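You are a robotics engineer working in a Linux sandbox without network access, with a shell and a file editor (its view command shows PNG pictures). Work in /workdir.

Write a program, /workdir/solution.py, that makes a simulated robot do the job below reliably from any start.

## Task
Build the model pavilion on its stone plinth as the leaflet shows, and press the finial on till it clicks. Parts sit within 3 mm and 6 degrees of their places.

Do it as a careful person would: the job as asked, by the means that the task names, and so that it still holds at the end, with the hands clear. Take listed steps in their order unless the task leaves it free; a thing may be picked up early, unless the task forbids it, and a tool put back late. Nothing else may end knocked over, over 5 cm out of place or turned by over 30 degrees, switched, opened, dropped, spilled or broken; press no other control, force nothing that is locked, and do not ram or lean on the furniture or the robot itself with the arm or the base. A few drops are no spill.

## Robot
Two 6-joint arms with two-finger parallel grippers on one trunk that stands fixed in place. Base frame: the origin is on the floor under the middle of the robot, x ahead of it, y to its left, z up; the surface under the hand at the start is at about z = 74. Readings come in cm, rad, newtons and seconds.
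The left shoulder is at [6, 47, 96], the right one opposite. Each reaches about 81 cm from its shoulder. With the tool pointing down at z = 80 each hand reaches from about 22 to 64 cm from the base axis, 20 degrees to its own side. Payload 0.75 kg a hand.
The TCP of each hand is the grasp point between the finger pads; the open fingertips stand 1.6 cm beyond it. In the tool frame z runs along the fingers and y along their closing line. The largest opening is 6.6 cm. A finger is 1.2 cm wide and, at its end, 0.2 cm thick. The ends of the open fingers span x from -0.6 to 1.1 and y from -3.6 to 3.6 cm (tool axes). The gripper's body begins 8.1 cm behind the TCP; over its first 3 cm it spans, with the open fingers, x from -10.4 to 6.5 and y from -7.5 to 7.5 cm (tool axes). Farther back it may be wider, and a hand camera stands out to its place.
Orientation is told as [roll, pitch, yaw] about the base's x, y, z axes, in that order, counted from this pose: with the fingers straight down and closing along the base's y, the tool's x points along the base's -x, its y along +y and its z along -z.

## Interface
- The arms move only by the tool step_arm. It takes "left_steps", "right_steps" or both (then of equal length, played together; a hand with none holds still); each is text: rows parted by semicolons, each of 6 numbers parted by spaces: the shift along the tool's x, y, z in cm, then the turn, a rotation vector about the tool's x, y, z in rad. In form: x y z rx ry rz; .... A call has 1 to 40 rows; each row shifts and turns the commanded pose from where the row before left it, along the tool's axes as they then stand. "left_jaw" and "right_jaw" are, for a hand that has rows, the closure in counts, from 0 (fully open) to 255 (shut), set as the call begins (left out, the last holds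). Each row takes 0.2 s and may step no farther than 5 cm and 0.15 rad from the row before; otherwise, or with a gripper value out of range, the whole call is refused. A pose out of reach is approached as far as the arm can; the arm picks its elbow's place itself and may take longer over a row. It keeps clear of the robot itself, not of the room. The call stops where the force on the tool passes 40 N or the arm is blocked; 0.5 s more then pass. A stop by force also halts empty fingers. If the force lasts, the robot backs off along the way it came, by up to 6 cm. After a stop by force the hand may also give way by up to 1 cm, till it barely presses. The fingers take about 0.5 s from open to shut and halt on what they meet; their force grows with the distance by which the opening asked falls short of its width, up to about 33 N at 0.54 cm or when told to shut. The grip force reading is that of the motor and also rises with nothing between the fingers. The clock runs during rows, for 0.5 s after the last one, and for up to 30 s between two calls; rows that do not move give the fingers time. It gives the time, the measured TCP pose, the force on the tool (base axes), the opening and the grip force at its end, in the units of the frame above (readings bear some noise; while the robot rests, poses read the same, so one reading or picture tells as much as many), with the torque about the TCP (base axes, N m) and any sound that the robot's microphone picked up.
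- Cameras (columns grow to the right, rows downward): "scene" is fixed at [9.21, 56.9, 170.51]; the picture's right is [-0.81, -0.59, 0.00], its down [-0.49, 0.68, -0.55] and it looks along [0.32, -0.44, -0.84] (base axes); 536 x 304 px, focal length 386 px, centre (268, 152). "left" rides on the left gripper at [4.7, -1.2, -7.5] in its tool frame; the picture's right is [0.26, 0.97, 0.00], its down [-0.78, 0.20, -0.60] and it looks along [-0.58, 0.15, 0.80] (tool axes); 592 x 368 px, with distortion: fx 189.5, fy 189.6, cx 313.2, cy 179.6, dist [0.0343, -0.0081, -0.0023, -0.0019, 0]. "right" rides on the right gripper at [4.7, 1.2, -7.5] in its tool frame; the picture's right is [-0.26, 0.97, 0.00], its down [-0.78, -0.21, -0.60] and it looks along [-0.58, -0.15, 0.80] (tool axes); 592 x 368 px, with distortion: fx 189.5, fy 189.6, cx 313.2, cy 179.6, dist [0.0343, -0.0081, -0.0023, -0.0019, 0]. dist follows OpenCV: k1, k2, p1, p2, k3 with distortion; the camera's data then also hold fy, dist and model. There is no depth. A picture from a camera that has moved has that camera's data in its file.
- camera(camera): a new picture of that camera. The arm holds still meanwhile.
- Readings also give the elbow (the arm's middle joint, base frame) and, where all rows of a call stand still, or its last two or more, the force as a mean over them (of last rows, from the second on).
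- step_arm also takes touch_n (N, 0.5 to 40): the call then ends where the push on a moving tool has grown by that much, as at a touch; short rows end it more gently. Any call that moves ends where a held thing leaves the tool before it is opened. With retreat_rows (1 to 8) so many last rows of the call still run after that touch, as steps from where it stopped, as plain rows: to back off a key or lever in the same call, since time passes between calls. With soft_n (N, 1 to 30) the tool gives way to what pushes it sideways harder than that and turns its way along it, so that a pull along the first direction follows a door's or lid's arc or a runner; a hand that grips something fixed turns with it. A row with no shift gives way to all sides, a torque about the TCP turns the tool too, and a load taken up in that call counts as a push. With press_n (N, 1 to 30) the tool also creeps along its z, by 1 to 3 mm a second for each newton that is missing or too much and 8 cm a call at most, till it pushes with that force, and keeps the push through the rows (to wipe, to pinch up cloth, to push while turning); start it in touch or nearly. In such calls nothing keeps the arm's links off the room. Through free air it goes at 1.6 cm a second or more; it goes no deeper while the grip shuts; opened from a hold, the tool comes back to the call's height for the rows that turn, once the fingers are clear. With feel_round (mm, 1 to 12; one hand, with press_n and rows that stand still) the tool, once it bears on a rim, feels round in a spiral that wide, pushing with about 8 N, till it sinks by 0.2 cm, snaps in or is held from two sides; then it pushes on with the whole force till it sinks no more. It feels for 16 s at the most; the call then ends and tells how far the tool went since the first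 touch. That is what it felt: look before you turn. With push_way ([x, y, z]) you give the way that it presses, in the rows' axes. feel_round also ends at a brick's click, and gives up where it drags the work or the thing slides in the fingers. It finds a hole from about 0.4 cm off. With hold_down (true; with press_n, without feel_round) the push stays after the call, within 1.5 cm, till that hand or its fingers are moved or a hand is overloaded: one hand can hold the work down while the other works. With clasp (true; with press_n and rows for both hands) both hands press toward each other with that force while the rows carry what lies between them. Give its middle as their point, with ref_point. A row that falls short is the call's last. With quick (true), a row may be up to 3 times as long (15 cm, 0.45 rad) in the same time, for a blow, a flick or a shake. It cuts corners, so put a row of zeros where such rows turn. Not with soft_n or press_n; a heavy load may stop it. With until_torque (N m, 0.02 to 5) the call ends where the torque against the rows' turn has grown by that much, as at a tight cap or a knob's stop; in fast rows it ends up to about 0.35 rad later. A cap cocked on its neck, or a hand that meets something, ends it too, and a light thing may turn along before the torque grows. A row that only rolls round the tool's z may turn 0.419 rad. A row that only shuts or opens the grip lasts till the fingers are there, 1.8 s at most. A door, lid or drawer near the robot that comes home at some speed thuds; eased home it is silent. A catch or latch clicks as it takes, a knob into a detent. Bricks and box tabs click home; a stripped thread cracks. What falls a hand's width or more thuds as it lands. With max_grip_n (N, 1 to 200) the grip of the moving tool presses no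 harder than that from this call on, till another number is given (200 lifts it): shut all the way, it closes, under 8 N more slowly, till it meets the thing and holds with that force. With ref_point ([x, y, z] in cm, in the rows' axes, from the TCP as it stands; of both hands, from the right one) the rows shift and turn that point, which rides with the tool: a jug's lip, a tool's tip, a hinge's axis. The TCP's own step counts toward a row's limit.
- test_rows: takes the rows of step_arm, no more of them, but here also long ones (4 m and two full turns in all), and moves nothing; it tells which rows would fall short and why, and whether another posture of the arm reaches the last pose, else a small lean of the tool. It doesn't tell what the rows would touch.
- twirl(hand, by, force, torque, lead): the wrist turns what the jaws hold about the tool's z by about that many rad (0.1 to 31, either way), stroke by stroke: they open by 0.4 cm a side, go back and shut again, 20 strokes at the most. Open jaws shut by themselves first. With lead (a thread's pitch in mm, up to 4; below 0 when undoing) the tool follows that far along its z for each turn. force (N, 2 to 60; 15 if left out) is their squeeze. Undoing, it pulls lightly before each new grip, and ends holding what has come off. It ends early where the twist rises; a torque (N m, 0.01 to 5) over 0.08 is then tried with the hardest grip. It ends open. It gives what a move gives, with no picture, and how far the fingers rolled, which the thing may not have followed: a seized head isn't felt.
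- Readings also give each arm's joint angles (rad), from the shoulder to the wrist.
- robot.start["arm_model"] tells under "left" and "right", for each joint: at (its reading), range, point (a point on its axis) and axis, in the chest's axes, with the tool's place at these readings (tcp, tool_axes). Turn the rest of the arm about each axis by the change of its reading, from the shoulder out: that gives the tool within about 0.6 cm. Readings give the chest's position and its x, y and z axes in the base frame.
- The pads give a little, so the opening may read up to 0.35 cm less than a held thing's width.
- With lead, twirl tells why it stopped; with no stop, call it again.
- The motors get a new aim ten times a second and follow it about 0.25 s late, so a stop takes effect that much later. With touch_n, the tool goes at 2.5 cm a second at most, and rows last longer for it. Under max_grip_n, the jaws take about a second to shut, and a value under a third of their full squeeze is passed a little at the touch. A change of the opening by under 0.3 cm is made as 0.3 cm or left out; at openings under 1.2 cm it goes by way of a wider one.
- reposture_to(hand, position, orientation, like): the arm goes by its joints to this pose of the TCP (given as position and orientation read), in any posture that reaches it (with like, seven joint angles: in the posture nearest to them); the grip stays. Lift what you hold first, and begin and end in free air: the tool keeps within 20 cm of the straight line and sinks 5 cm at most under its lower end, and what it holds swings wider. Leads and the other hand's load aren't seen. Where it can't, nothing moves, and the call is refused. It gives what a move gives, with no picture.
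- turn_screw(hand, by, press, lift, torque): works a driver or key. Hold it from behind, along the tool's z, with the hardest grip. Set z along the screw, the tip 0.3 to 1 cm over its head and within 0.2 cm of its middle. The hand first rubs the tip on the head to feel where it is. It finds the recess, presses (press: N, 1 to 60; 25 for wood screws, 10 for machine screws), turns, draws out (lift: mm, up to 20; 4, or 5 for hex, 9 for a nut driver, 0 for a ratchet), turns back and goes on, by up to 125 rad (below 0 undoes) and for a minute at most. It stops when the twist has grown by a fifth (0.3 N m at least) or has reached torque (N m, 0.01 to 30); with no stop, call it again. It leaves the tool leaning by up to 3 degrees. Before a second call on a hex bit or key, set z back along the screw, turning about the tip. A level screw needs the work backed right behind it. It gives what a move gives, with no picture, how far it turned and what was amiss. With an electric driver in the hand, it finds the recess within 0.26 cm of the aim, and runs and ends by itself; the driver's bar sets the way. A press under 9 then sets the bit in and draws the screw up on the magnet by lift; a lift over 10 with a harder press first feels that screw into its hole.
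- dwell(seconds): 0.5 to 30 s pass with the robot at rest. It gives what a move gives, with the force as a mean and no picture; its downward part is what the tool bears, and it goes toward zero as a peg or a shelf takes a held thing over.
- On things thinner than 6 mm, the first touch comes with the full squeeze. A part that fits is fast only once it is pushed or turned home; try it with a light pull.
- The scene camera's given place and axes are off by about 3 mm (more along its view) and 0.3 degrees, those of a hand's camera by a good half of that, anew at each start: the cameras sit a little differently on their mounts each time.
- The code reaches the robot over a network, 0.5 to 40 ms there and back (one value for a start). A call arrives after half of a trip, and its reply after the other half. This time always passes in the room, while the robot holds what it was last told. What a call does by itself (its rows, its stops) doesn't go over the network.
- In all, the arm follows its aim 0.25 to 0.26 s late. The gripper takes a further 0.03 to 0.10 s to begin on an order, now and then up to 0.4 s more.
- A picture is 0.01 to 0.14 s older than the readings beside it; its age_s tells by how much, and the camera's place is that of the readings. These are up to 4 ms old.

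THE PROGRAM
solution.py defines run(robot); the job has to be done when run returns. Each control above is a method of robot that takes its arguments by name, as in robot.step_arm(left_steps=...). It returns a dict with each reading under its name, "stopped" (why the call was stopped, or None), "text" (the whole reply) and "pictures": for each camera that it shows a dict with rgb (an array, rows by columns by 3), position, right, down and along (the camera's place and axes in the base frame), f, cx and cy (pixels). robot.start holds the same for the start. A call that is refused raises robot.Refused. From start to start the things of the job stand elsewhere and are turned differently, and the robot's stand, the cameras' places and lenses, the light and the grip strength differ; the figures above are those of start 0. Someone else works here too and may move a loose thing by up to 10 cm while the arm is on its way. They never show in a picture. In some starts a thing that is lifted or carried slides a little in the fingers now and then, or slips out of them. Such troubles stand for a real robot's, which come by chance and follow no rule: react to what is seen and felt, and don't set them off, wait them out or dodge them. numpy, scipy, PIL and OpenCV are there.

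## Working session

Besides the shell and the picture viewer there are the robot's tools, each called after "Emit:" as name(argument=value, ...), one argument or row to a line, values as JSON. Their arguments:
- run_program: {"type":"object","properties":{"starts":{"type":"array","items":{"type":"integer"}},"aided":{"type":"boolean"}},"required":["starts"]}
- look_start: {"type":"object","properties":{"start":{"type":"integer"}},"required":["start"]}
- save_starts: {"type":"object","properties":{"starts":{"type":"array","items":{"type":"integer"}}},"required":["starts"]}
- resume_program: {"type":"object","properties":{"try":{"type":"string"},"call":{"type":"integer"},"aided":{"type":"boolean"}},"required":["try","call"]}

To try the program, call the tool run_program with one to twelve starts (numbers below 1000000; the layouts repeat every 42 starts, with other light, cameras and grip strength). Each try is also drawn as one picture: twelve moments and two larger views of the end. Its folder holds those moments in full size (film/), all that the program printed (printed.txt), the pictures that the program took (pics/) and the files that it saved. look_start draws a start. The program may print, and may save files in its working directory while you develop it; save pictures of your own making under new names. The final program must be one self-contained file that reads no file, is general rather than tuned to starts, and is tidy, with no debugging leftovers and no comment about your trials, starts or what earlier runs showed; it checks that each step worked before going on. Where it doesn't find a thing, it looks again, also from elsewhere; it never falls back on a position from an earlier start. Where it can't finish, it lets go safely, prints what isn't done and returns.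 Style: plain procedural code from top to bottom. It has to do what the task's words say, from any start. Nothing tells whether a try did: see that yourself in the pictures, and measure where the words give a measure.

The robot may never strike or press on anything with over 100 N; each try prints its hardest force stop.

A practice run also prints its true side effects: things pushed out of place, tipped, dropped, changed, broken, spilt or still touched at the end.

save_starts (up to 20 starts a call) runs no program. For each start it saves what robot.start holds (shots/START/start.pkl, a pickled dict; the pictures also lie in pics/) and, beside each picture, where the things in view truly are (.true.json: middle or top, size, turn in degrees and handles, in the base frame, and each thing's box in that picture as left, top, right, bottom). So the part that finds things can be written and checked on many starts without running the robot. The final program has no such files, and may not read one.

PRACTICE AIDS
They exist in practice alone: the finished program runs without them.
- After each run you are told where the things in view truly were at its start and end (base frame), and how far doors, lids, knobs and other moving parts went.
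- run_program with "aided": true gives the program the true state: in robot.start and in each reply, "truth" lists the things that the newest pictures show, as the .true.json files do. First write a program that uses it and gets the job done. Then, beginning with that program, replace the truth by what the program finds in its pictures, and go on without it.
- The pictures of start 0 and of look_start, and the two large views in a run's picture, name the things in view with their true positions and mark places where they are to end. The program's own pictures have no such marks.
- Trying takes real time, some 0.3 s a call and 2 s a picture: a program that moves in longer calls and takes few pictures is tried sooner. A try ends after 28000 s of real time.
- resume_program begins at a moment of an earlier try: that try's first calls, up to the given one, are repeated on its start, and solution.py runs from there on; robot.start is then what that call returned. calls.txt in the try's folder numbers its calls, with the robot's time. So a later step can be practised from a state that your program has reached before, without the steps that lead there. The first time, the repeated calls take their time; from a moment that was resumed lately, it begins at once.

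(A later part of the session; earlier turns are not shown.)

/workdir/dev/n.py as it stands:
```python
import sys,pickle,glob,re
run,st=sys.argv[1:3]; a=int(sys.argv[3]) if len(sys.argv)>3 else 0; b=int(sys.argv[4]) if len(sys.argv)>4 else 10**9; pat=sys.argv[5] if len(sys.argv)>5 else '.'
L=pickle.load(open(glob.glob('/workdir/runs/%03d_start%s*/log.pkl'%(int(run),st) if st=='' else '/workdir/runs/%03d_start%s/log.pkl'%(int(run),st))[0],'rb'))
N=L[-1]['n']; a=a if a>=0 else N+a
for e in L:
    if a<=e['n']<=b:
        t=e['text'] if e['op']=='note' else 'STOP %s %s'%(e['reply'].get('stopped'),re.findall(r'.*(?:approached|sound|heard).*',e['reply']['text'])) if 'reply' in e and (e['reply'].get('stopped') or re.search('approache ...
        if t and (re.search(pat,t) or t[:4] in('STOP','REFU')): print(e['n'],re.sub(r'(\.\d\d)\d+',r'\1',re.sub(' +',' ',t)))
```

```bash
cd /workdir; cat src/70_grasps* src/75_handling*
```

```text
# ---------------------------------------------------------------- choosing grasps

PAD = np.array([0.33, 0, 0.9])
BACKED_OFF = shift(-6 * Z)
PINCHES = {  # the width between the fingers, how many turns about z leave the part as it was, and where to pinch
    'table': (3.8, 24, shift([3.45 * Z])),
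    'railing': (0.6, 2, np.r_[shift([[x, 0, 3.6] for x in (-3.3, 0, 3.3)]),
                              [shift([x, -0.55 * side, 2.1]) @ spin(X, side * QUARTER)
                               for x in (-2.5, 2.5) for side in (1, -1)]]),
    'column': (1.6, 24, shift(np.outer([2, 5.5, 7.5, 9.3], Z))),
    'beam': (1.6, 2, np.array([roll @ shift([x, 0, 1]) for roll in LOOK_ALIKES['beam'] for x in (-7, -3.7, 0, 3.7, 7)])),
    'large roof': (5.1, 4, shift([4.95 * Z])),
    'lantern': (4.2, 4, shift([3 * Z])),
    'small roof': (2.35, 4, spin(Z, np.radians(np.arange(0, 90, 15))) @ shift(4.15 * Z)),
    'finial': (1.33, 24, shift([2.55 * Z])),
}
HANDOVER_COST, STOP_COST = 1.5, 2.0
GRACE = 0.1


def symmetries(kind):
    count = PINCHES[kind][1]
    return spin(Z, np.arange(count) * 2 * np.pi / count)


def width_in(kind, grasps):
    """How wide a part is between the fingers in these grasps."""
    return np.where(np.abs(grasps[..., 2, 1]) > 0.7, SHAPES[kind]['points'][:, 2].max(), PINCHES[kind][0])


def opening_for(kind, grasps):
    return np.minimum(width_in(kind, grasps) + 1.6, WIDE_OPEN)


@functools.cache
def grasps_of(kind):
    """Tool poses, in a part's frame, in which only the finger pads meet the part."""
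    most = 150 if kind in ('table', 'lantern') else 105
    tilts = spin(Y, np.pi - np.radians(np.arange(-most, most + 1, 15 if kind in ('beam', 'column') else 7.5)))
    grasps = (PINCHES[kind][2][:, None] @ tilts @ shift(-PAD)).reshape(-1, 4, 4)
    return grasps[hand_room(grasps, width_in(kind, grasps) + 0.3, [make_thing(kind, UPRIGHT)]) > 0.1]


def hold_costs(arm, kind, poses, grasps, things, grace=0.0):
    """How awkward it is to take or leave a part in these poses with these grasps; infinite where an arm cannot.

    With grace, the margins that are kept in planning may be used up.
    """
    tools = poses @ grasps
    costs = strain(joints_for(arm, tools), grace)
    room = np.where(np.isfinite(costs), 1.0, -1.0)
    openings = np.broadcast_to(opening_for(kind, grasps), room.shape)
    for stage in tools, tools @ BACKED_OFF, tools @ shift(-3 * Z), shift(3 * Z) @ tools:
        able = room > -3 * grace
        joints, empty = joints_for(arm, stage[able]), dict(arm, width=openings[able], held=None)
        room[able] = np.minimum(room[able], np.where(strain(joints, grace) < np.inf, arm_room(empty, joints, things, 1), -1))
    costs = costs + 0.4 * (1 - room) + 2 * np.maximum(-room, 0) + 0.3 * np.maximum(tools[..., 2, 0], 0)
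    return np.where(room > -3 * grace, costs, np.inf)


def wobble(grasps):
    """How readily a part turns in these grasps when it is pushed from below."""
    pads = carry(grasps, PAD[None])[..., 0, :]
    return (length(pads[..., :2]) / 3.2) ** 2 + 0.05 * pads[..., 2]


def place_costs(arm, kind, goal, grasps, things, grace=0.0):
    """The cost of putting a part at its goal, for each of its symmetries and each grasp."""
    camera_gap = gaps((grasps @ CAMERA_MOUNT[arm['hand']])[:, :3, 3], [make_thing(kind, UPRIGHT)])
    return (3 * hold_costs(arm, kind, goal @ symmetries(kind)[:, None], grasps, things, grace)
            + wobble(grasps) + 0.2 * (6 - camera_gap))


def meeting_costs(kind, grasp):
    """For each symmetry and grasp of a part: how near a second hand comes to the one that holds it."""
    own, radii = hand_balls(opening_for(kind, grasp))
    theirs = carry(symmetries(kind)[:, None] @ grasps_of(kind), hand_balls(opening_for(kind, grasps_of(kind)))[0])
    room = np.array([(cdist(each.reshape(-1, 3), carry(grasp, own)) - radii).min(1) for each in theirs])
    room = (room.reshape(theirs.shape[:-1]) - radii).min(-1)
    cost = HANDOVER_COST * (1 if kind in ('railing', 'column', 'beam') else 3)
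    return np.where(room > 0.6, cost + 0.5 * ramp(-room, -2.5, -0.6), np.inf)


@functools.cache
def handover_costs(kind):
    return np.array([meeting_costs(kind, grasp).min(0) for grasp in grasps_of(kind)])


def stops_for(world, kind, turns, things):
    """Poses on free parts of the table in which a part, resting in these ways, can be put down."""
    spots = np.array([[x, y, TABLE_Z + 1] for x in range(22, 62, 2) for y in range(-50, 51, 2)], float)
    stops = []
    for rest in rests(kind, turns):
        reach = length(carry(rest, SHAPES[kind]['points'])[:, :2]).max()
        room = np.minimum(gaps(spots, without(things, ROOM), 25), gaps(spots + 8 * Z, [ROOM], 25) + reach / 2) - reach
        room = np.minimum(room, spots[:, 0] - world['front'] - reach / 2 - 3)
        cramped = 100 * (room < 1) + 3 * np.maximum(5 - room, 0)
        chosen = [spots[(length(spots[:, :2] - wish) + cramped).argmin()] for wish in ([33, 0], [46, 28], [46, -28])]
        count = PINCHES[kind][1] if abs(rest[2, 2]) > 0.9 else 1
        yaws = spin(Z, np.arange(0, 2 * np.pi / count - 0.01, np.pi / 6))
        stops += [shift(spot * [1, 1, 0]) @ yaw @ rest for spot in chosen for yaw in yaws]
    return np.array(stops)


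def slanting_pick(world, parts):
    """A grasp at an angle, in which the closing fingers turn a part that no hand reaches squarely."""
    best = {'cost': np.inf}
    for part, arm, slant in itertools.product(parts, world['arms'].values(), (-1, -0.75, -0.5, -0.25, 0.25, 0.5, 0.75, 1)):
        kind, things = part['kind'], without(world['things'], part)
        grasps = (symmetries(kind)[:, None] @ grasps_of(kind)).reshape(-1, 4, 4)
        grasps = grasps[np.abs((part['pose'] @ grasps)[:, 2, 1]) < 0.15]
        pads = carry(part['pose'] @ grasps, PAD[None])[:, 0]
        poses = shift(pads) @ spin(Z, slant) @ shift(-pads) @ part['pose']
        costs = (2 * hold_costs(arm, kind, poses, grasps, [ROOM] + things) + 2 * slant ** 2 + 0.2 * wobble(grasps)
                 + 10 * (gaps(carry(poses, part['shape']['probes']), things, 1) < 0.5).mean(1))
        if costs.min(initial=np.inf) < best['cost']:
            k = costs.argmin()
            best = {'cost': costs[k], 'part': part, 'arm': arm, 'grasp': inverse(part['pose']) @ poses[k] @ grasps[k],
                    'squared': grasps[k]}
    return best


def plan_for(world, parts, goal, whim):
    """The cheapest way to get one of these parts to its goal; whim is a random cost that varies the choice.

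    'onward' tells for each hand and grasp what the rest of the way costs, and 'stops' with 'stop costs'
    the same for poses on the table. Handovers and stops are only weighed where they may pay.
    """
    parts = [part for part in parts if part['kind'] == 'beam' and part['pose'][2, 2] * goal[2, 2] > 0.5] or parts
    kind, arms = parts[0]['kind'], world['arms']
    grasps = grasps_of(kind)
    variants = symmetries(kind)[:, None] @ grasps
    things = [ROOM] + without(world['things'], *parts[:len(parts) == 1])
    onward = {hand: place_costs(arms[hand], kind, goal, grasps, things).min(0) for hand in HANDS}
    picks = [(part, hand, world['random'].uniform(0, whim, variants.shape[:2])
              + hold_costs(arms[hand], kind, part['pose'], variants, [ROOM] + without(world['things'], part)))
             for part in parts for hand in HANDS]
    plan = {'onward': onward, 'stops': np.zeros((0, 4, 4)), 'stop costs': np.zeros(0)}
    for bound in HANDOVER_COST + min(costs.min() for costs in onward.values()) + 0.3, 2 * STOP_COST, np.inf:
        part, hand, costs = min(((part, hand, costs + onward[hand]) for part, hand, costs in picks),
                                key=lambda pick: pick[2].min())
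        plan.update(part=part, arm=arms[hand], grasp=variants.reshape(-1, 4, 4)[costs.argmin()], cost=costs.min())
        if plan['cost'] < bound:
            return plan
        if bound == 2 * STOP_COST:
            turns = [shift(-goal[:3, 3]) @ goal]
            turns += [turn for turn in RESTING[kind][1:] if abs(turn[2, 2] - part['pose'][2, 2]) < 0.4]
            plan['stops'] = stops_for(world, kind, turns, things)
            holds = {hand: np.array([hold_costs(arms[hand], kind, stop, variants, things).min(0) for stop in plan['stops']])
                     for hand in HANDS}
        for hand in HANDS * 2:
            if len(plan['stops']):
                plan['stop costs'] = (STOP_COST * (3 if kind in ('railing', 'column') else 1)
                                      + np.min([holds[each] + onward[each] for each in HANDS], (0, 2)))
                onward[hand] = np.minimum(onward[hand], (holds[hand] + plan['stop costs'][:, None]).min(0))
            onward[hand] = np.minimum(onward[hand], (handover_costs(kind) + onward[OTHER[hand]]).min(1))
    return plan | slanting_pick(world, parts) if np.isfinite(plan['stop costs']).any() else plan


# ---------------------------------------------------------------- measuring from close by

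IN_HAND = np.diag([0.4, 0.15, 0.4, 0.035, 0.1, 0.035])
LYING = np.diag([0.5, 0.5, 0.04, 0.015, 0.015, 0.075])
SEATED = np.diag([0.05, 0.05, 0.02, 0.006, 0.006, 0.01])
LET_GO = np.diag([0.27, 0.27, 0.2, 0.045, 0.045, 0.06])
SWAYING = np.diag([0.15, 0.15, 0.02, 0, 0, 0.015])
NEAR_SPANS = (14, 10, 7, 4, 3, 2, 2)


def on_site(world, site):
    """The plinth or the rack, and then the parts that sit on it."""
    return sorted((thing for thing in world['things'] if thing.get('site') == site), key=lambda thing: thing['place'][2, 3])


def site_groups(world, site):
    """Takes all parts of a site to be right in their places, and tells in what groups they may be off."""
    base, *parts = on_site(world, site)
    for part in parts:
        part['pose'] = base['pose'] @ part['place']
    aloft = [part for part in parts if part['place'][2, 3] > 10]
    return [([base] + parts, 0.25 * ON_TABLE)] + [(aloft, SWAYING)] * bool(aloft) + [([part], SEATED) for part in parts]


def in_hand(arm):
    """A held part as a group: it may slide and turn between the pads."""
    tool, part = tool_pose(arm), arm['held']
    return [part], slack_at(np.kron(np.eye(2), tool[:3, :3]) @ IN_HAND, part['pose'][:3, 3] - carry(tool, PAD[None])[0])


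def measure(world, arms, groups, view_slack):
    """Fits things to new views, and the arms' poses with them.

    The first group is sought both far from and near to where it is expected, and what still agrees badly
    from random starts. Tells how well that group agrees with all views, and the others with each view.
    """
    for arm in arms:
        arm['drift'] = np.eye(4)
        if arm['held']:
            arm['held']['pose'] = tool_pose(arm) @ arm['grip']
    views, scene = [look(world, arm) for arm in arms], world['things']
    part, *others = members_of(groups)
    movers, sought = views + [part] + others, np.r_[0, -len(views):0]
    first = [mover['pose'] for mover in movers]
    start, trials = np.zeros((len(groups) + len(views), 6)), []
    for count in range(14):
        steps, _ = fit(views, groups, scene, NEAR_SPANS[3 * (count % 2):], view_slack, start.ravel())
        good, total = np.transpose([tally([view], others, scene) for view in views])
        shares = np.r_[agreement(views, part, scene), (good + 5) / (total + 5)]
        merit = shares.sum() - 0.08 * length(steps[sought]).sum() - 0.05 * (count > 1)
        note('   trial', count, shares, length(steps[sought]), merit) if count > 1 else 0
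        trials.append((merit, shares, steps, [mover['pose'] for mover in movers]))
        _, shares, steps, poses = max(trials, key=lambda trial: trial[0])
        done = count == 13 or (count > 0 and shares.min() > 0.7 - 0.035 * count)
        for mover, pose in zip(movers, poses if done else first):
            mover['pose'] = pose
        if done:
            break
        start, doubted = steps.copy(), sought[shares < 0.65] if count else [0]
        start[doubted] = world['random'].normal(0, 0.5 * np.sqrt(count), (len(doubted), 6))
    for arm, view, pose in zip(arms, views, first):
        arm['drift'] = view['pose'] @ inverse(pose)
        if arm['held']:
            arm['grip'] = inverse(tool_pose(arm)) @ arm['held']['pose']
    return shares


def grip_unchanged(world, arm):
    """Measures how a part lies in the hand; tells whether that is much as it was thought to."""
    before = arm['grip']
    if measure(world, [arm], [in_hand(arm)], 0 * VIEW_SLACK)[0] < 0.5:
        arm['grip'], arm['held']['pose'] = before, tool_pose(arm) @ before
    note('  grip', difference(arm['grip'], before) * [10, 10, 10, 1000, 1000, 1000])
    return length(difference(inverse(arm['grip']), inverse(before)) * [1, 1, 1, 4, 4, 4]) < 1


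# ---------------------------------------------------------------- handling

def close_on(world, arm, part, grasp, opening):
    """Comes up to a part and grips it; backs off if the fingers are blocked or close on nothing."""
    there = (glide(world, arm, part['pose'] @ grasp @ shift(-2.5 * Z), 0.3, opening)
             and glide(world, arm, part['pose'] @ grasp, 0.17))
    if there:
        play(world, arm, [], 5, 0)
        if arm['width'] > 0.5 * width_in(part['kind'], grasp) - 0.1:
            arm.update(held=part, grip=inverse(tool_pose(arm)) @ part['pose'], tried=np.zeros(3))
            arm['grip'][1, 3] = inverse(grasp)[1, 3]
            return True
    let_go(world, arm, opening)
    return False


def let_go(world, arm, opening):
    arm['held'] = None
    tool = tool_pose(arm)
    play(world, arm, [], 3, opening)
    glide(world, arm, shift(0.2 * Z) @ tool @ shift(-2 * Z), 1)
    glide(world, arm, shift(0.3 * Z) @ tool @ BACKED_OFF, 1)


def pick_up(world, plan):
    """Looks at a part from close by, grips it and lifts it."""
    arm, part, grasp = plan['arm'], plan['part'], plan['grasp']
    expected = part['pose']
    if not travel(world, arm, joints_for(arm, expected @ grasp @ BACKED_OFF), WIDE_OPEN):
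        return False
    groups = [([part], SEATED)] + site_groups(world, 'rack') if 'site' in part else [([part], LYING)]
    if measure(world, [arm], groups, 2 * VIEW_SLACK)[0] < 0.35:
        lose(world, part)
        return False
    if length(difference(part['pose'] @ grasp, expected @ grasp) * [1, 1, 1, 8, 8, 8]) > 2:
        return False
    if not close_on(world, arm, part, grasp, opening_for(part['kind'], grasp) + 2.5 * ('squared' in plan)):
        return False
    if 'squared' in plan:
        arm['grip'] = inverse(plan['squared'])
    part.pop('site', None)
    tool = tool_pose(arm)
    return glide(world, arm, shift(0.6 * Z) @ tool, 1) and glide(world, arm, shift(3 * Z) @ tool, 1)


def hand_over(world, giver, costs):
    """Passes a part to the other hand in the air; costs are those of the grasps that hand may take."""
    taker, part = other_arm(world, giver), giver['held']
    kind, things = part['kind'], [ROOM] + without(world['things'], part)
    order = costs.ravel().argsort()[:12]
    grasps = (symmetries(kind)[:, None] @ grasps_of(kind)).reshape(-1, 4, 4)[order]
    poses = shift(world['random'].uniform([world['front'] + 6, -15, 86], [48, 15, 102], (8000, 3)))
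    poses[:, :3, :3] = Rotation.random(len(poses), world['random']).as_matrix()
    ease = hold_costs(giver, kind, poses, inverse(giver['grip']), things)
    ease += 0.03 * (poses[:, 2, 3] - 90) + 0.05 * np.maximum(world['front'] + 14 - poses[:, 0, 3], 0)
    poses, ease = poses[ease.argsort()[:400]], np.sort(ease)[:400]
    totals = (ease[:, None] + hold_costs(taker, kind, poses[:, None], grasps, things) + costs.ravel()[order]
              + ramp(-arm_room(giver, joints_for(giver, poses @ inverse(giver['grip'])), things), -5, -2)[:, None])
    where, which = np.unravel_index(totals.argmin(), totals.shape)
    if np.isinf(totals.min()) or not travel(world, giver, joints_for(giver, poses[where] @ inverse(giver['grip']))):
        return False
    if not (grip_unchanged(world, giver)
            and travel(world, taker, joints_for(taker, part['pose'] @ grasps[which] @ BACKED_OFF), WIDE_OPEN)):
        return False
    if measure(world, [giver, taker], [in_hand(giver)], [0 * VIEW_SLACK, 3 * VIEW_SLACK])[0] < 0.35:
        return False
    if not close_on(world, taker, part, grasps[which], opening_for(kind, grasps[which])):
        return False
    let_go(world, giver, giver['width'] + 1.7)
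    return True


def put_down(world, arm, pose):
    """Sets a held part on the table."""
    part = arm['held']
    if not (travel(world, arm, joints_for(arm, shift(3 * Z) @ pose @ inverse(arm['grip']))) and grip_unchanged(world, arm)):
        return False
    for height in 0.7, -0.1:
        glide(world, arm, shift(height * Z) @ pose @ inverse(arm['grip']), 0.3)
    let_go(world, arm, arm['width'] + 1.7)
    part['pose'] = pose
    return True


def set_aside(world, arm):
    """Lays a held part on a free part of the table, in whatever way it can rest there and from as low as may be."""
    kind, things = arm['held']['kind'], [ROOM] + without(world['things'], arm['held'])
    turns = spin(X, QUARTER * np.arange(4)) if kind == 'beam' else RESTING[kind]
    stops = (stops_for(world, kind, turns, things)[:, None] @ symmetries(kind)).reshape(-1, 4, 4)
    for rise in shift(np.outer([0, 0, 0.5, 1, 2, 3, 5, 8], Z)):
        costs = hold_costs(arm, kind, rise @ stops, inverse(arm['grip']), things, GRACE)
        costs += world['random'].uniform(0, 0.5, len(stops))
        if np.isfinite(costs.min()) and put_down(world, arm, rise @ stops[costs.argmin()]):
            break
```

```bash
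cd /workdir; cat src/80_steps* src/90_run*; cat dev/build.sh; cat dev/x1.py; cat dev/res.py
```

```text
# ---------------------------------------------------------------- seating a part

def slots(kind, support, places, depth, reach, *leeways, inset=0.0):
    """The places on the plinth that one of the leaflet's steps fills.

    A part goes depth into its support, and its fit reaches out by reach. A leeway tells by how much it may
    miss along x, along y and in turn as it passes the rim. A part with two leeways goes in one end after
    the other, each aimed inset toward the middle.
    """
    return [{'kind': kind, 'support': support, 'place': place, 'depth': depth, 'reach': reach,
             'leeways': np.array(leeways), 'inset': inset} for place in places]


STEPS = [
    slots('table', 'plinth', shift([1.6 * Z]), 0.8, 0, (0.055, 0.055, 9)),
    slots('railing', 'plinth', spin(Z, QUARTER * np.array([0, 1, 3])) @ shift([0, BAY, 1.6]), 0.8, 4.2,
          (0.12, 0.04, 0.03), (0.1, 0.15, 0.06), inset=0.1),
    slots('column', 'plinth', shift(at_height(CORNERS, 1.0)), 1.4, 0, (0.045, 0.045, 9)),
    slots('beam', 'column', shift([[0, y, 11.2] for y in (-BAY, BAY)]), 1.3, BAY, (0.1, 0.1, 0.018)),
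    slots('beam', 'beam', shift([[x, 0, 12.6] for x in (-BAY, BAY)]) @ spin(Z, QUARTER) @ OVERTURNED, 0.7, BAY,
          (0.045, 0.12, 0.015), (0.045, 0.15, 0.04)),
    slots('large roof', 'beam', shift([11.9 * Z]), 0.7, 4.6, (0.07, 0.07, 0.015)),
    slots('lantern', 'large roof', shift([16.3 * Z]), 0.8, 2.1, (0.045, 0.045, 0.02)),
    slots('small roof', 'lantern', shift([19.4 * Z]), 0.7, 1.7, (0.05, 0.05, 0.025)),
    slots('finial', 'small roof', shift([23.9 * Z]), 0.9, 0, (0.06, 0.06, 9)),
]
DIP = 0.6
SUNK = 0.63


def supports_of(world, slot, place):
    return [thing for thing in on_site(world, 'plinth')
            if thing['kind'] == slot['support'] and length(thing['place'][:2, 3] - place[:2, 3]) < 9]


def goal_of(world, slot, point=np.zeros(3)):
    """The pose that a point of a part has in its slot, going by where the tops of its supports have been seen."""
    base, place = world['plinth']['pose'], slot['place'] @ shift(point)
    meant, seen = [], []
    for thing in supports_of(world, slot, place):
        points = thing['shape']['points']
        top = points[points[:, 2] > points[:, 2].max() - 0.01]
        meant += list(carry(base @ thing['place'], top))
        seen += list(carry(thing['pose'], top))
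    meant_middle, seen_middle = np.mean(meant, 0), np.mean(seen, 0)
    turn = np.angle(np.vdot((meant - meant_middle) @ [1, 1j, 0], (seen - seen_middle) @ [1, 1j, 0]))
    return shift(seen_middle) @ spin(Z, turn) @ shift(-meant_middle) @ base @ place


def height_over(world, slot, part):
    """How far the highest side of a part's fit stands over its slot; infinite where it is not over it."""
    goal = goal_of(world, slot)
    miss = min((difference(pose, goal) for pose in part['pose'] @ symmetries(part['kind'])), key=length)
    tilt = abs(goal[:3, 1] @ miss[3:]) if part['kind'] in ('railing', 'beam') else length(miss[3:5])
    note('  height', abs(miss[2]) + tilt * slot['reach'], miss * [10, 10, 10, 1000, 1000, 1000]) if length(miss) < 3 else 0
    return abs(miss[2]) + tilt * slot['reach'] if length(miss[:2]) < 0.6 and length(miss[3:]) < 0.2 else np.inf


def entries(world, arm, slot):
    """The points of a held part that have yet to pass the rim, in turn, each with its goal and leeway."""
    part, depth, reach = arm['held'], slot['depth'], slot['reach']
    if len(slot['leeways']) == 1:
        sunk = height_over(world, slot, part) < SUNK * depth
        return [] if sunk else [(np.zeros(3), goal_of(world, slot), slot['leeways'][0])]
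    upright = np.sign(slot['place'][2, 2])
    ends = {side: np.array([side * reach, 0, 2 * depth * (upright < 0)]) for side in (1, -1)}
    goals = {side: goal_of(world, slot, end - side * slot['inset'] * X) for side, end in ends.items()}
    misses = {side: (part['pose'] @ shift(end) - goals[side])[:3, 3] for side, end in ends.items()}
    sunk = [side for side, miss in misses.items() if -1 < miss[2] < SUNK * depth and length(miss[:2]) < 0.6]
    pad, camera = carry(inverse(arm['grip']), np.array([PAD, CAMERA_MOUNT[arm['hand']][:3, 3]]))[:, 0]
    lowest = min(ends, key=lambda side: misses[side][2])
    first = lowest if misses[lowest][2] < depth - 0.15 else np.sign(-pad if abs(pad) > 1.7 else camera + 1.5)
    skew = np.cross(goals[1][:3, 0], unit((goals[1] - goals[-1])[:3, 3]))[2]
    slant = spin(Z, upright * skew) @ spin(Y, upright * first * DIP / (2 * reach))
    return [(ends[side], goals[side] @ slant, leeway)
            for side, leeway in zip((first, -first), slot['leeways']) if side not in sunk]


def hovering(world, arm, slot, gap):
    """The tool's pose in which the point of its part that goes in next is a gap over the rim."""
    point, goal, _ = entries(world, arm, slot)[0]
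    return shift((slot['depth'] + gap) * Z) @ goal @ shift(-point) @ inverse(arm['grip'])


def watch(world, holder, slot):
    """Brings the free hand's camera to where it best shows a held part over its slot."""
    watcher, part = other_arm(world, holder), holder['held']
    groups = [in_hand(holder)] + site_groups(world, 'plinth')
    tool = goal_of(world, slot) @ inverse(holder['grip'])
    things = surroundings(world, watcher) + arm_things(holder, joints_for(holder, tool))
    things += hand_things(tool @ BACKED_OFF, WIDE_OPEN) + hand_things(shift(3 * Z) @ tool, holder['width'])
    own = view_from(world, holder, holder['joints'])
    postures = np.vstack([vantages(world, watcher, part['pose'][:3, 3], near, 1.4 * near, things)[:12]
                          for near in (11, 15, 21, 29)])[:32]
    rows = []
    for point, goal, leeway in entries(world, holder, slot):
        supports = [freedom(thing, groups, goal[:3, 3]) for thing in supports_of(world, slot, slot['place'] @ shift(point))]
        rows += list(weighing(goal, leeway, 0.5, 1).T @ (freedom(part, groups, goal[:3, 3]) - np.mean(supports, 0)))
    rows = np.pad(rows, ((0, 0), (0, 12)))

    def doubt(joints):
        _, information = fit([dict(own), view_from(world, watcher, joints)], groups, world['things'], (0,), 4 * VIEW_SLACK)
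        return np.trace(rows @ np.linalg.solve(information + np.eye(len(information)), rows.T))

    return any(travel(world, watcher, joints, WIDE_OPEN) for joints in sorted(postures, key=doubt)[:4])


def sight(world, group):
    """Measures a part and the pavilion with both hands' cameras; tells whether all were found."""
    shares = measure(world, list(world['arms'].values()), [group] + site_groups(world, 'plinth'), 4 * VIEW_SLACK)
    if shares[1:].max() < 0.35 and len(on_site(world, 'plinth')) == 1:
        lose(world, world['plinth'])
    return shares[0] > 0.3 and shares[1:].max() >= 0.35


def weighing(goal, leeway, height, tilt):
    """The matrix that weighs the six figures of a miss at goal: the less leeway, the more."""
    weights = [0.05 / leeway[0], 0.05 / leeway[1], height, tilt, tilt, 0.05 / leeway[2]]
    return np.kron(np.eye(2), spin(Z, yaw_of(goal))[:3, :3]) * weights


def lower(world, arm, point, goal, leeway, rim_height, floor):
    """Lowers a point of a held part in small steps to floor over its goal, and past the rim only while in line.

    It ends early where the part is held up, and then eases off. What is learnt of the joints' friction
    while the part may touch is dropped.
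    """
    free = {name: arm[name] for name in ('sag', 'lag', 'doubt')}
    miss = difference(goal, arm['held']['pose'] @ shift(point))
    waited = stalled = 0
    for count in range(30):
        over, off = -miss[2] - rim_height, miss @ weighing(goal, leeway, 0, 0)
        if -miss[2] < floor or stalled >= (3 if over < 0.15 else 5):
            break
        if over > 0.15 and not stalled:
            free = {name: arm[name] for name in free}
        allowed = 0.05 + 0.003 * waited
        descend = over < -0.15 or length(off) < allowed + 0.1 * max(over - 0.15, 0) + 0.04 * (over < 0.05)
        step = miss * [0.8, 0.8, 0, 0.5, 0.5, 0.8]
        if over < -0.15:
            step = 0.5 * step - np.r_[np.clip(-miss[2] - floor + 0.05, 0.15, 0.3) * Z, 0, 0, 0]
            creep(world, arm, point, step, np.eye(6)[:, :3])
        elif over > 0.15 and (count == 0 or abs(off[5]) > allowed or (not descend and waited % 5 == 4)):
            descend = False
            poise(world, arm, point, step, weighing(goal, leeway, 0.1, 1))
        else:
            step[2] = -0.17 if descend else np.clip(0.25 - over, -0.17, 0.2)
            creep(world, arm, point, step, weighing(goal, leeway, 1 if descend else 0.3 if over > 0.1 else 0.7, 0))
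        note('  lower', miss @ weighing(goal, [0.005, 0.005, 5e-5], 10, 1000), descend, stalled)
        before, miss = miss, difference(goal, arm['held']['pose'] @ shift(point))
        waited += not descend
        stalled = 0 if miss[2] - before[2] > 0.04 else stalled + (1 if descend else 0.5 * (step[2] < -0.1))
    arm.update(free)
    play(world, arm, [forward(arm['joints'] + arm['sag'])])


def line_up(world, arm, slot):
    """Brings a held part over its slot: only a little up from a rim that it has just missed, else clear of it."""
    point, goal, _ = entries(world, arm, slot)[0]
    miss = difference(arm['held']['pose'] @ shift(point), goal)
    if miss[2] < slot['depth'] + 0.45:
        if miss[2] > 0 and length(miss[:2]) < 0.5 and length(miss[3:]) < 0.12:
            return glide(world, arm, hovering(world, arm, slot, 0.3), 0.18)
        glide(world, arm, shift((slot['depth'] + 0.8 - miss[2]) * Z) @ tool_pose(arm))
    return glide(world, arm, hovering(world, arm, slot, 0.7), 0.3)


def insert(world, arm, slot):
    """Works a held part into its slot, end by end and with a look after each move; tells whether it is in.

    What stays on the rim is raised and tried again, aimed off by a growing scatter.
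    """
    part, misses, lowered = arm['held'], 0, 0
    for _ in range(10 * len(slot['leeways']) ** 2):
        if 'clicked' in part or not sight(world, in_hand(arm)):
            break
        ways = entries(world, arm, slot)
        if not ways:
            return True
        point, goal, leeway = ways[0]
        miss = difference(goal, part['pose'] @ shift(point))
        note('  insert', len(ways), lowered, point[0], miss @ weighing(goal, [0.005, 0.005, 5e-5], 10, 1000))
        if 0 < lowered <= len(ways) or length(miss * [1, 1, 0, 8, 8, 5]) > 0.4:
            misses, lowered = misses + bool(lowered), 0
            line_up(world, arm, slot)
        else:
            aside = shift(world['random'].normal(0, min(0.012 * misses, 0.05), 3) * [1, 1, 0])
            lower(world, arm, point, aside @ goal, leeway, slot['depth'], slot['depth'] - 0.36 if ways[1:] else 0.06)
            lowered = len(ways)
    return 'clicked' in part


def press_home(world, arm):
    """Presses a held part straight down, ever harder, till it clicks or slides in the fingers."""
    part, trim = arm['held'], np.zeros(6)
    start = part['pose']
    for force in range(4, 38, 3):
        step = difference(start, part['pose'])
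        note('  press', force, step * [10, 10, 10, 1000, 1000, 1000])
        if 'clicked' in part or step[2] > 1.2 or length(step[:2]) > 0.8:
            break
        effects = joint_effects(arm, np.zeros(3))
        turns, torques = np.linalg.solve(effects.T, step * [1, 1, 0, 1, 1, 1]), -force * effects[:, 2]
        trim += 0.5 * turns
        if not play(world, arm, [forward(arm['joints'] + arm['sag'] + turns + trim + torques / STIFFNESS)], 1):
            break
    load = backward(arm['command']) - arm['joints'] - arm['sag']
    play(world, arm, forward(arm['joints'] + arm['sag'] + np.outer(np.linspace(0.8, 0, 5), load)))


def sits(world, part, slot):
    """Looks whether a part that has been let go sits in its slot."""
    part['pose'] = goal_of(world, slot)
    return sight(world, ([part], LET_GO)) and height_over(world, slot, part) < 0.3


def slide_home(world, arm, slot):
    """Lets a beam lie loose between the fingers, and pushes it along the lower ones till it drops into their notches."""
    part, goal = arm['held'], goal_of(world, slot)
    outward = unit((goal - world['plinth']['pose'])[:3, 3] * [1, 1, 0])
    tool = shift(slot['depth'] * Z) @ goal @ inverse(arm['grip'])
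    arm['held'] = None
    play(world, arm, [], 3, arm['width'] + 0.65)
    for beyond in 0.5, 0.85, 1.2:
        glide(world, arm, shift(beyond * outward) @ tool, 0.2)
        glide(world, arm, tool, 0.2)
        if sits(world, part, slot):
            break


def seat(world, arm, slot):
    """Puts a held part into its slot; once it is in, lets go and looks how it sits.

    An upper beam is first set astride the lower ones, a little short of their notches.
    """
    part, astride = arm['held'], slot['kind'] == slot['support']
    aim = dict(slot, place=shift(astride * np.r_[-0.06 * slot['place'][:2, 3], slot['depth']]) @ slot['place'])
    if not (travel(world, arm, joints_for(arm, hovering(world, arm, aim, 2.5)))
            and grip_unchanged(world, arm) and line_up(world, arm, aim) and watch(world, arm, aim)):
        return
    if not insert(world, arm, aim):
        glide(world, arm, shift((slot['depth'] + 0.8) * Z) @ tool_pose(arm))
        return
    if astride:
        slide_home(world, arm, slot)
    elif part['kind'] == 'finial':
        press_home(world, arm)
    let_go(world, arm, arm['width'] + 1.7)
    if not (sits(world, part, slot) or 'clicked' in part):
        lose(world, part)


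# ---------------------------------------------------------------- the job

ROUNDS = 24


def move_on(world, arm, slot, plan):
    """Takes a held part one stage nearer its slot: into it, to the other hand, or to a stop on the table.

    Each of these costs the more the more often it has been tried with this grip.
    """
    part, grasp = arm['held'], inverse(arm['grip'])
    kind, things = part['kind'], [ROOM] + without(world['things'], part)
    stops = (plan['stops'][:, None] @ symmetries(kind)).reshape(-1, 4, 4)
    options = (place_costs(arm, kind, goal_of(world, slot), grasp[None], things, GRACE)[:, 0],
               meeting_costs(kind, grasp) + plan['onward'][OTHER[arm['hand']]],
               hold_costs(arm, kind, stops, grasp, things, GRACE) + np.repeat(plan['stop costs'], PINCHES[kind][1]))
    placing, passing, stopping = (costs + tried * world['random'].uniform(0.5, 0.9, costs.shape)
                                  for costs, tried in zip(options, arm['tried']))
    least = [costs.min(initial=np.inf) for costs in (placing, passing, stopping)]
    choice = np.argmin(least)
    arm['tried'][choice] += 1
    note('  move_on', np.array(least))
    if np.isinf(least[choice]) or arm['tried'].sum() > 5:
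        set_aside(world, arm)
    elif choice == 0:
        seat(world, arm, dict(slot, place=slot['place'] @ symmetries(kind)[placing.argmin()]))
    elif choice == 1:
        hand_over(world, arm, passing)
    else:
        put_down(world, arm, stops[stopping.argmin()])


def fill(world, slot):
    """Gets a part into a slot, going on from whatever has become of it; tells whether one sits there."""
    kind, plan = slot['kind'], None
    for count in range(ROUNDS):
        for thing in world['lost']:
            if thing['kind'] in (kind, 'plinth') and not any(seek(world, thing) for _ in range(2)):
                return False
        holders = [arm for arm in world['arms'].values() if arm['held']]
        parts = [thing for thing in world['things'] if thing['kind'] == kind and thing.get('site') != 'plinth']
        for part in parts:
            if not holders and ('clicked' in part if kind == 'finial' else height_over(world, slot, part) < 0.3):
                part.update(site='plinth', place=slot['place'], pose=world['plinth']['pose'] @ slot['place'])
                return True
        with contextlib.suppress(Slipped):
            if holders:
                move_on(world, holders[0], slot, plan)
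            else:
                plan = plan_for(world, parts, goal_of(world, slot), 0.2 * count)
                if np.isinf(plan['cost']):
                    return False
                pick_up(world, plan)
    return False


def open_slots(world):
    """The slots still to be filled, in the leaflet's order and the far ones of each step first."""
    base = world['plinth']['pose']
    shoulder = min(SHOULDER.values(), key=lambda point: length(point - base[:3, 3]))
    return [slot for step in STEPS
            for slot in sorted(step, key=lambda slot: -length((base @ slot['place'])[:3, 3] - shoulder))
            if not any(np.allclose(thing['place'], slot['place']) for thing in on_site(world, 'plinth'))]


def make_world(robot):
    arms = {hand: {'hand': hand, 'errors': np.zeros(18), 'drift': np.eye(4), 'sag': np.zeros(6), 'held': None,
                   'lag': USUAL_LAG, 'doubt': (0.3 * USUAL_LAG[:, None, None]) ** 2 * np.eye(2),
                   'grip': None, 'fixed': False, 'lens': lens(robot.start['pictures'][hand])} for hand in HANDS}
    world = {'robot': robot, 'arms': arms, 'things': [], 'lost': [], 'random': np.random.default_rng(0)}
    take_readings(world, robot.start)
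    for arm in arms.values():
        arm['command'] = forward(arm['joints'])
    return world


def build(world):
    """Fills the slots in order, as far as it can; gives the kinds of the parts that are left."""
    for slot in open_slots(world):
        if not fill(world, slot):
            break
    return [slot['kind'] for slot in open_slots(world)]


def withdraw(world):
    """Empties the hands and takes them clear of the work."""
    for arm in world['arms'].values():
        if arm['held']:
            with contextlib.suppress(Slipped):
                set_aside(world, arm)
    for arm in world['arms'].values():
        with contextlib.suppress(Slipped):
            park(world, arm)


def run(robot):
    world = make_world(robot)
    if any(survey(world, offset) for offset in (0, 0.15, -0.12)):
        left = build(world)
        print('Not done. Still to be placed: ' + ', '.join(left) if left else 'The pavilion is built.')
    else:
        print('Not done: the plinth was not found, so nothing has been built.')
    withdraw(world)
#!/bin/bash
# build.sh [extra files]: development build; build.sh final: clean build
cd /workdir
if [ "$1" = final ]; then cat src/[0-9]*.py | sed -e :a -e '/^\n*$/{$d;N;ba' -e '}' > solution.py; else cat src/[0-9]*.py dev/tail.py "$@" > solution.py; fi
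python3 -c "exec(open('solution.py').read())" && wc -l solution.py
for _n in 'press_home survey travel glide measure close_on let_go watch lower line_up insert seek find_in plan_for slanting_pick lose set_aside'.split(): _trace(_n)
for _n in 'fill pick_up hand_over put_down seat'.split(): _trace(_n,True)
"""res.py run start n: builds a solution that goes on from the fill that began at call n"""
import sys,pickle,zlib,base64,os
run,st,n=map(int,sys.argv[1:4]); L=pickle.load(open('/workdir/runs/%03d_start%d/log.pkl'%(run,st),'rb'))
e=[e for e in L if e['op']=='snap' and e['name'] in('fill','end') and e['n']==n][0]
open('/workdir/dev/x3.py','w').write('''
def trial(robot):
    world,_=_resume(robot,%r)
    print(build(world)); withdraw(world)
'''%base64.b64encode(zlib.compress(pickle.dumps(e['state']))))
os.system('/workdir/dev/build.sh dev/x1.py dev/x3.py')
```

```bash
cd /workdir/dev; cat tail.py; python3 res.py 27 14 834
```

```text
# ================= development harness
import pickle as _pk, time as _time, traceback as _tb, copy as _copy, zlib as _zl, base64 as _b64
_LOG=[]; _W=[None]; _N=[0]
def _strip(o,memo=None):
    memo={} if memo is None else memo
    if id(o) in memo: return memo[id(o)]
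    if isinstance(o,dict):
        d=memo[id(o)]={}
        for k,v in o.items():
            if k not in ('shape','robot','light','maps','blind'): d[k]=_strip(v,memo)
        return d
    if isinstance(o,(list,tuple)): return type(o)(_strip(v,memo) for v in o)
    return _copy.deepcopy(o)
def _dress(o,seen=None):
    seen=set() if seen is None else seen
    if id(o) in seen: return o
    if isinstance(o,dict):
        seen.add(id(o))
        for v in list(o.values()): _dress(v,seen)
        if 'kind' in o and 'pose' in o: o['shape']=SHAPES[o['kind']]
    elif isinstance(o,(list,tuple)):
        for v in o: _dress(v,seen)
    return o
def note(*a):
    _LOG.append({'op':'note','n':_N[0],'text':' '.join(np.array2string(np.asarray(x),precision=3,suppress_small=True,max_line_width=200) if isinstance(x,(np.ndarray,float,np.floating)) else str(x) for x in a)})
class _Spy:
    def __init__(s,r): s.r=r; s.start=r.start; s.Refused=r.Refused
    def __getattr__(s,name):
        def f(**kw):
            _N[0]+=1; e={'op':name,'kw':kw,'n':_N[0],'cpu':_time.process_time()}; _LOG.append(e)
            r=getattr(s.r,name)(**kw); e['reply']=q=dict(r); name=='camera' or q.pop('truth',0)
            if r.get('pictures'): q['pictures']={k:dict(p,rgb=cv2.imencode('.png',p['rgb'])[1]) for k,p in r['pictures'].items()}
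            w=_W[0]
            if w:
                if name=='camera': e['world']=_strip(w)
                e['cmd']={h:a['command'].copy() for h,a in w['arms'].items()}
            return r
        return f
_mk=make_world
def make_world(robot):
    _W[0]=_mk(robot); return _W[0]
def _brief(x):
    if isinstance(x,dict) and 'cost' in x: return 'plan(%.2f %s %s)'%(x['cost'],_brief(x.get('arm')),_brief(x.get('part')))
    if isinstance(x,dict): return x.get('kind') and '%s@%s'%(x['kind'],x['pose'][:3,3].round(1) if 'pose' in x else '') or x.get('hand') or ('' if 'arms' in x else '{}')
    if isinstance(x,tuple): return '('+' '.join(_brief(v) for v in x)+')'
    if isinstance(x,(float,np.floating)): return '%.2f'%x
    if isinstance(x,np.ndarray): return str(x.round(2)) if x.size<7 else '.'
    if isinstance(x,list): return str(np.round(x,2)) if x and isinstance(x[0],float) else '[%d]'%len(x)
    return str(x)
def _trace(name,snap=False):
    f=globals().get(name)
    if f is None: return
    def g(*a,**k):
        if snap and _W[0]: _LOG.append({'op':'snap','name':name,'n':_N[0],'state':_strip((_W[0],a[1:]))})
        n=_N[0]; t=_time.process_time(); r=f(*a,**k); note('%s[%d]'%(name,n),*[b for b in map(_brief,a) if len(b)>1 and name!='measure'],'->',_brief(r),'%.1fs'%(_time.process_time()-t)); return r
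    globals()[name]=g
_measure=measure
def measure(world,arms,groups,*a):
    r=_measure(world,arms,groups,*a); _LOG.append({'op':'fit','n':_N[0],'world':_strip(world),'part':([i for i,t in enumerate(world['things']) if t is groups[0][0][0]]+[0])[0]}); return r
def _resume(robot,blob):
    w,a=_dress(_pk.loads(_zl.decompress(_b64.b64decode(blob)))); w['robot']=robot; _W[0]=w; return w,a
_run=globals().get('run')
def run(robot):
    t=_time.time()
    try: (globals().get('trial') or _run)(_Spy(robot))
    except Exception as x: print(repr(x),_tb.extract_tb(x.__traceback__)[-1][1:3]); note(" < ".join("%s:%d"%(f.name,f.lineno) for f in _tb.extract_tb(x.__traceback__)[::-1]),repr(x))
    if _W[0]: _LOG.append({'op':'snap','name':'end','n':_N[0],'state':_strip((_W[0],()))})
    print('calls',_N[0],'pictures',sum(e['op']=='camera' for e in _LOG),'cpu %.0f real %.0f'%(_time.process_time(),_time.time()-t))
    _pk.dump(_LOG,open('log.pkl','wb'))
1999 solution.py
```

Emit:
resume_program(
  try="027_start14",
  call=834,
  aided=true,
)

```text
start 14: the program ran to its end; ended at 1747 s after 340 calls; force stops 0; side effects: none; picture: runs/029_start14/film.png
truly, at the start (base frame, cm): stone plinth middle [39.3, -9.1, 75.2], turned 55.0 degrees; pavilion column middle [32.5, 28.8, 80.2], turned -86.0 degrees; pavilion column middle [32.9, 23.2, 80.2], turned -86.0 degrees; pavilion column middle [26.9, 28.4, 80.2], turned -86.0 degrees; pavilion column middle [27.3, 22.8, 80.2], turned -86.0 degrees; pavilion railing middle [30.5, 17.8, 77.1], turned 4.0 degrees; pavilion railing middle [30.8, 13.3, 77.1], turned 4.0 degrees; pavilion railing middle [31.2, 8.8, 77.1], turned 4.0 degrees; model table middle [61.7, 19.3, 75.9], turned 143.0 degrees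; pavilion beam middle [36.2, 38.4, 74.7], turned -43.0 degrees; pavilion beam middle [39.9, 13.7, 74.7], turned -96.0 degrees; pavilion beam middle [46.4, 22.1, 74.7], turned -108.0 degrees; pavilion beam middle [55.6, 19.7, 74.7], turned -84.0 degrees; large pavilion roof middle [44.9, -33.4, 76.6], turned -88.0 degrees; pavilion lantern middle [22.8, -44.3, 75.9], turned 4.0 degrees; small pavilion roof middle [24.5, -34.1, 76.7], turned -79.0 degrees
truly, at the end (base frame, cm): stone plinth middle [39.3, -9.1, 75.2], turned 55.0 degrees; pavilion column middle [46.1, -7.1, 80.7], turned 59.0 degrees; pavilion column middle [37.0, -0.8, 80.7], turned 131.0 degrees; pavilion railing middle [33.9, -5.4, 77.7], turned 55.0 degrees; pavilion railing middle [41.6, -4.0, 77.7], turned -35.0 degrees; large pavilion roof middle [38.3, -8.4, 88.5], turned -125.0 degrees; small pavilion roof middle [38.4, -8.4, 96.1], turned 145.0 degrees; roof finial middle [38.4, -8.4, 99.7], turned 167.0 degrees
[]
calls 340 pictures 64 cpu 118 real 937
```

```bash
cd /workdir/dev; python3 s.py 29; python3 n.py 29 14 0 140 | grep -v "  lower" | cut -c1-170
```

```text
14| be0:pwv^v. be86:pwv. la163:pv. la204:pv. sm251:pv. fi290:pv<snap>_. 
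0 plan_for[0] [2] 0.00 -> plan(0.60 left beam@[46. 22.2 75.4]) 0.3s
2 travel[0] right [ 0. -0.35 1.75 0. 1.45 0. ] -> True 0.3s
4 travel[0] left [-0.81 0.79 1.29 0.47 1.32 -2.26] 6.60 -> True 0.8s
5 measure[4] -> [1. 1.] 0.1s
6 glide[5] left 0.30 3.20 -> True 0.0s
7 glide[6] left 0.17 -> True 0.0s
8 close_on[5] left beam@[46. 22.3 75.4] 3.20 -> True 0.0s
9 glide[8] left -> True 0.0s
10 glide[9] left -> True 0.0s
10 pick_up[0] plan(0.60 left beam@[45.8 22.5 78.3]) -> True 1.0s
10  move_on [0.27 inf inf]
12 travel[10] left [-1.05 0.65 1.21 0.34 0.75 -0.66] -> True 0.8s
13 measure[12] -> [0.94 1. ] 0.1s
13  grip [-0.28 -0.16 -0.57 -5.88 8.40 1.48]
17 glide[13] left 0.30 -> True 0.0s
17 line_up[13] left beam@ -> True 0.0s
19 travel[17] right [ 0.49 0.36 1.54 0.73 1.3 -2.11] 6.60 -> True 0.3s
19 watch[17] left beam@ -> True 4.4s
21 measure[19] -> [0.92 0.72 0.9 ] 2.0s
21  insert 2 0 5.5 [ -0.10 0.13 -14.01 29.35 45.12 12.67]
22 glide[21] left 0.30 -> True 0.0s
22 line_up[21] left beam@ -> True 0.0s
24 measure[22] -> [0.89 0.75 0.88] 1.9s
24  insert 2 0 5.5 [ 0.78 -1.37 -15.31 -8.67 -1.29 -3.17]
39 lower[24] left [5.5 0. 1.4] [0.04 0.12 0.02] 0.70 0.34 -> None 0.2s
41 measure[39] -> [0.94 0.82 0.91] 1.9s
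41  insert 1 2 -5.5 [-0.86 0.21 -9.67 0.45 -1.79 -4.95]
48 lower[41] left [-5.5 0. 1.4] [0.04 0.15 0.04] 0.70 0.06 -> None 0.1s
50 measure[48] -> [0.95 0.82 0.89] 1.8s
50  insert 1 1 -5.5 [ 1.12 0.80 -6.97 8.90 -0.11 -15.61]
53 glide[50] left 0.18 -> True 0.0s
53 line_up[50] left beam@ -> True 0.0s
55 measure[53] -> [0.92 0.81 0.9 ] 2.0s
55  insert 1 0 -5.5 [ 0.55 -2.41 -10.74 3.06 -5.26 24.40]
73 lower[55] left [-5.5 0. 1.4] [0.04 0.15 0.04] 0.70 0.06 -> None 0.3s
75 measure[73] -> [0.87 0.84 0.91] 2.0s
75 insert[19] left beam@ -> True 12.2s
78 glide[76] left 0.20 -> True 0.0s
79 glide[78] left 0.20 -> True 0.0s
81 measure[79] -> [0.91 0.82 0.9 ] 1.9s
81  height 0.01 [ 0.37 0.14 -0.09 10.23 -5.82 -0.57]
83 glide[82] left -> True 0.0s
84 glide[83] left -> True 0.0s
84 let_go[81] left 3.91 -> None 0.0s
86 measure[84] -> [0.92 0.8 0.9 ] 2.1s
86  height 0.01 [ 0.49 0.06 -0.02 16.46 -13.81 0.94]
86 seat[10] left beam@ -> None 21.6s
86  height 0.01 [ 0.49 0.06 -0.02 16.46 -13.81 0.94]
86 fill[0] beam@ -> True 22.9s
86 plan_for[86] [1] 0.00 -> plan(1.07 left beam@[55.2 19.8 75.4]) 0.2s
88 travel[86] right [ 0. -0.35 1.75 0. 1.45 0. ] -> True 0.2s
90 travel[86] left [-0.18 0.75 1.53 -1.04 0.87 1.94] 6.60 -> True 0.8s
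91 measure[90] -> [0.97 1. ] 0.1s
92 glide[91] left 0.30 3.20 -> True 0.0s
93 glide[92] left 0.17 -> True 0.0s
94 close_on[91] left beam@[55.2 19.8 75.4] 3.20 -> True 0.0s
95 glide[94] left -> True 0.0s
96 glide[95] left -> True 0.0s
96 pick_up[86] plan(1.07 left beam@[55.2 19.8 78.6]) -> True 1.0s
96  move_on [0.74 6.31 inf]
98 travel[96] left [-1.26 0.77 1.12 0.79 0.68 -1.17] -> True 1.0s
99 measure[98] -> [0.89 1. ] 0.2s
99  grip [ 0.35 -0.18 -0.52 1.58 1.15 -11.18 ]
103 glide[99] left 0.30 -> True 0.0s
103 line_up[99] left beam@ -> True 0.0s
105 travel[103] right [ 0.4 0.16 2.1 1.18 1.01 -2.33] 6.60 -> True 0.3s
105 watch[103] left beam@ -> True 5.4s
107 measure[105] -> [0.86 0.92 0.82] 2.4s
107  insert 2 0 -5.5 [ 0.37 -0.25 -14.06 -47.10 -45.53 -5.89]
108 glide[107] left 0.30 -> True 0.0s
108 line_up[107] left beam@ -> True 0.0s
110 measure[108] -> [0.85 0.9 0.81] 2.4s
110  insert 2 0 -5.5 [ 1.49 1.05 -13.54 7.82 -1.84 7.51]
117 lower[110] left [-5.5 0. 1.4] [0.04 0.12 0.02] 0.70 0.34 -> None 0.1s
119 measure[117] -> [0.79 0.83 0.82] 2.5s
119  insert 1 2 5.5 [ 0.31 -1.20 -7.90 -11.00 2.82 -8.54]
```

```bash
cd /workdir/dev; python3 s.py 27; cat s.py; ls ../runs | awk -F_ '{print $1}' | uniq -c | tail -12; du -sh ../runs; df -h /workdir | tail -1
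```

```text
"""s.py run starts: one line per slot: what happened"""
import sys,pickle,glob,re
run=int(sys.argv[1]); sts=sys.argv[2:] or sorted((f.split('start')[1].split('/')[0] for f in glob.glob('/workdir/runs/%03d_start*/log.pkl'%run)),key=int)
for st in sts:
    L=pickle.load(open('/workdir/runs/%03d_start%s/log.pkl'%(run,st),'rb')); o=''; cur=''
    for e in L:
        if 'reply' in e:
            if e['reply'].get('stopped'): cur+='!'
            if re.search('thud|snap|pop',e['reply']['text']): cur+='<%s>'%re.search('thud|snap|pop',e['reply']['text'])[0]
        if e['op']!='note': continue
        t=e['text']; m=re.match(r'(\w+)\[(\d+)\] (.*)-> (\S+)',t)
        if t.startswith('  insert'): ways=t.split()[1]
        if not m: continue
        f,n,a,r=m.groups(); c={'pick_up':'p','hand_over':'h','put_down':'d','seek':'k','lose':'L','set_aside':'A','seat':'.','press_home':'_'}.get(f)
        if f=='lower': cur+='v' if ways=='1' else 'w'
        if f=='line_up' and cur[-1:] in('v','w','^'): cur+='^'
        if f=='insert' and r=='False': cur+='I'
        if f=='travel' and r=='False': cur+='T'
        if c: cur+=c.upper() if r=='False' else c
        if f=='fill': o+=' %s%s:%s%s'%(a[:2],n,cur,'' if r=='True' else ' FAIL'); cur=''
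    print(st+'|'+o,cur)
      4 018
      1 019
      3 020
      3 021
      3 022
      2 023
      1 024
      2 025
      8 026
     10 027
      1 028
      1 029
3.5G	../runs
/dev/vda        252G  5.4G   76G   7% /Traceback (most recent call last):
  File "/workdir/dev/s.py", line 15, in <module>
    if f=='lower': cur+='v' if ways=='1' else 'w'
                               ^^^^
NameError: name 'ways' is not defined
```

```bash
cd /workdir; ls runs | grep ^027; dev/build.sh dev/x1.py; cp -r src /tmp/src_030
```

```text
027_start0
027_start11
027_start14
027_start17
027_start3
027_start37
027_start5
027_start6
027_start7
027_start8
1995 solution.py
```

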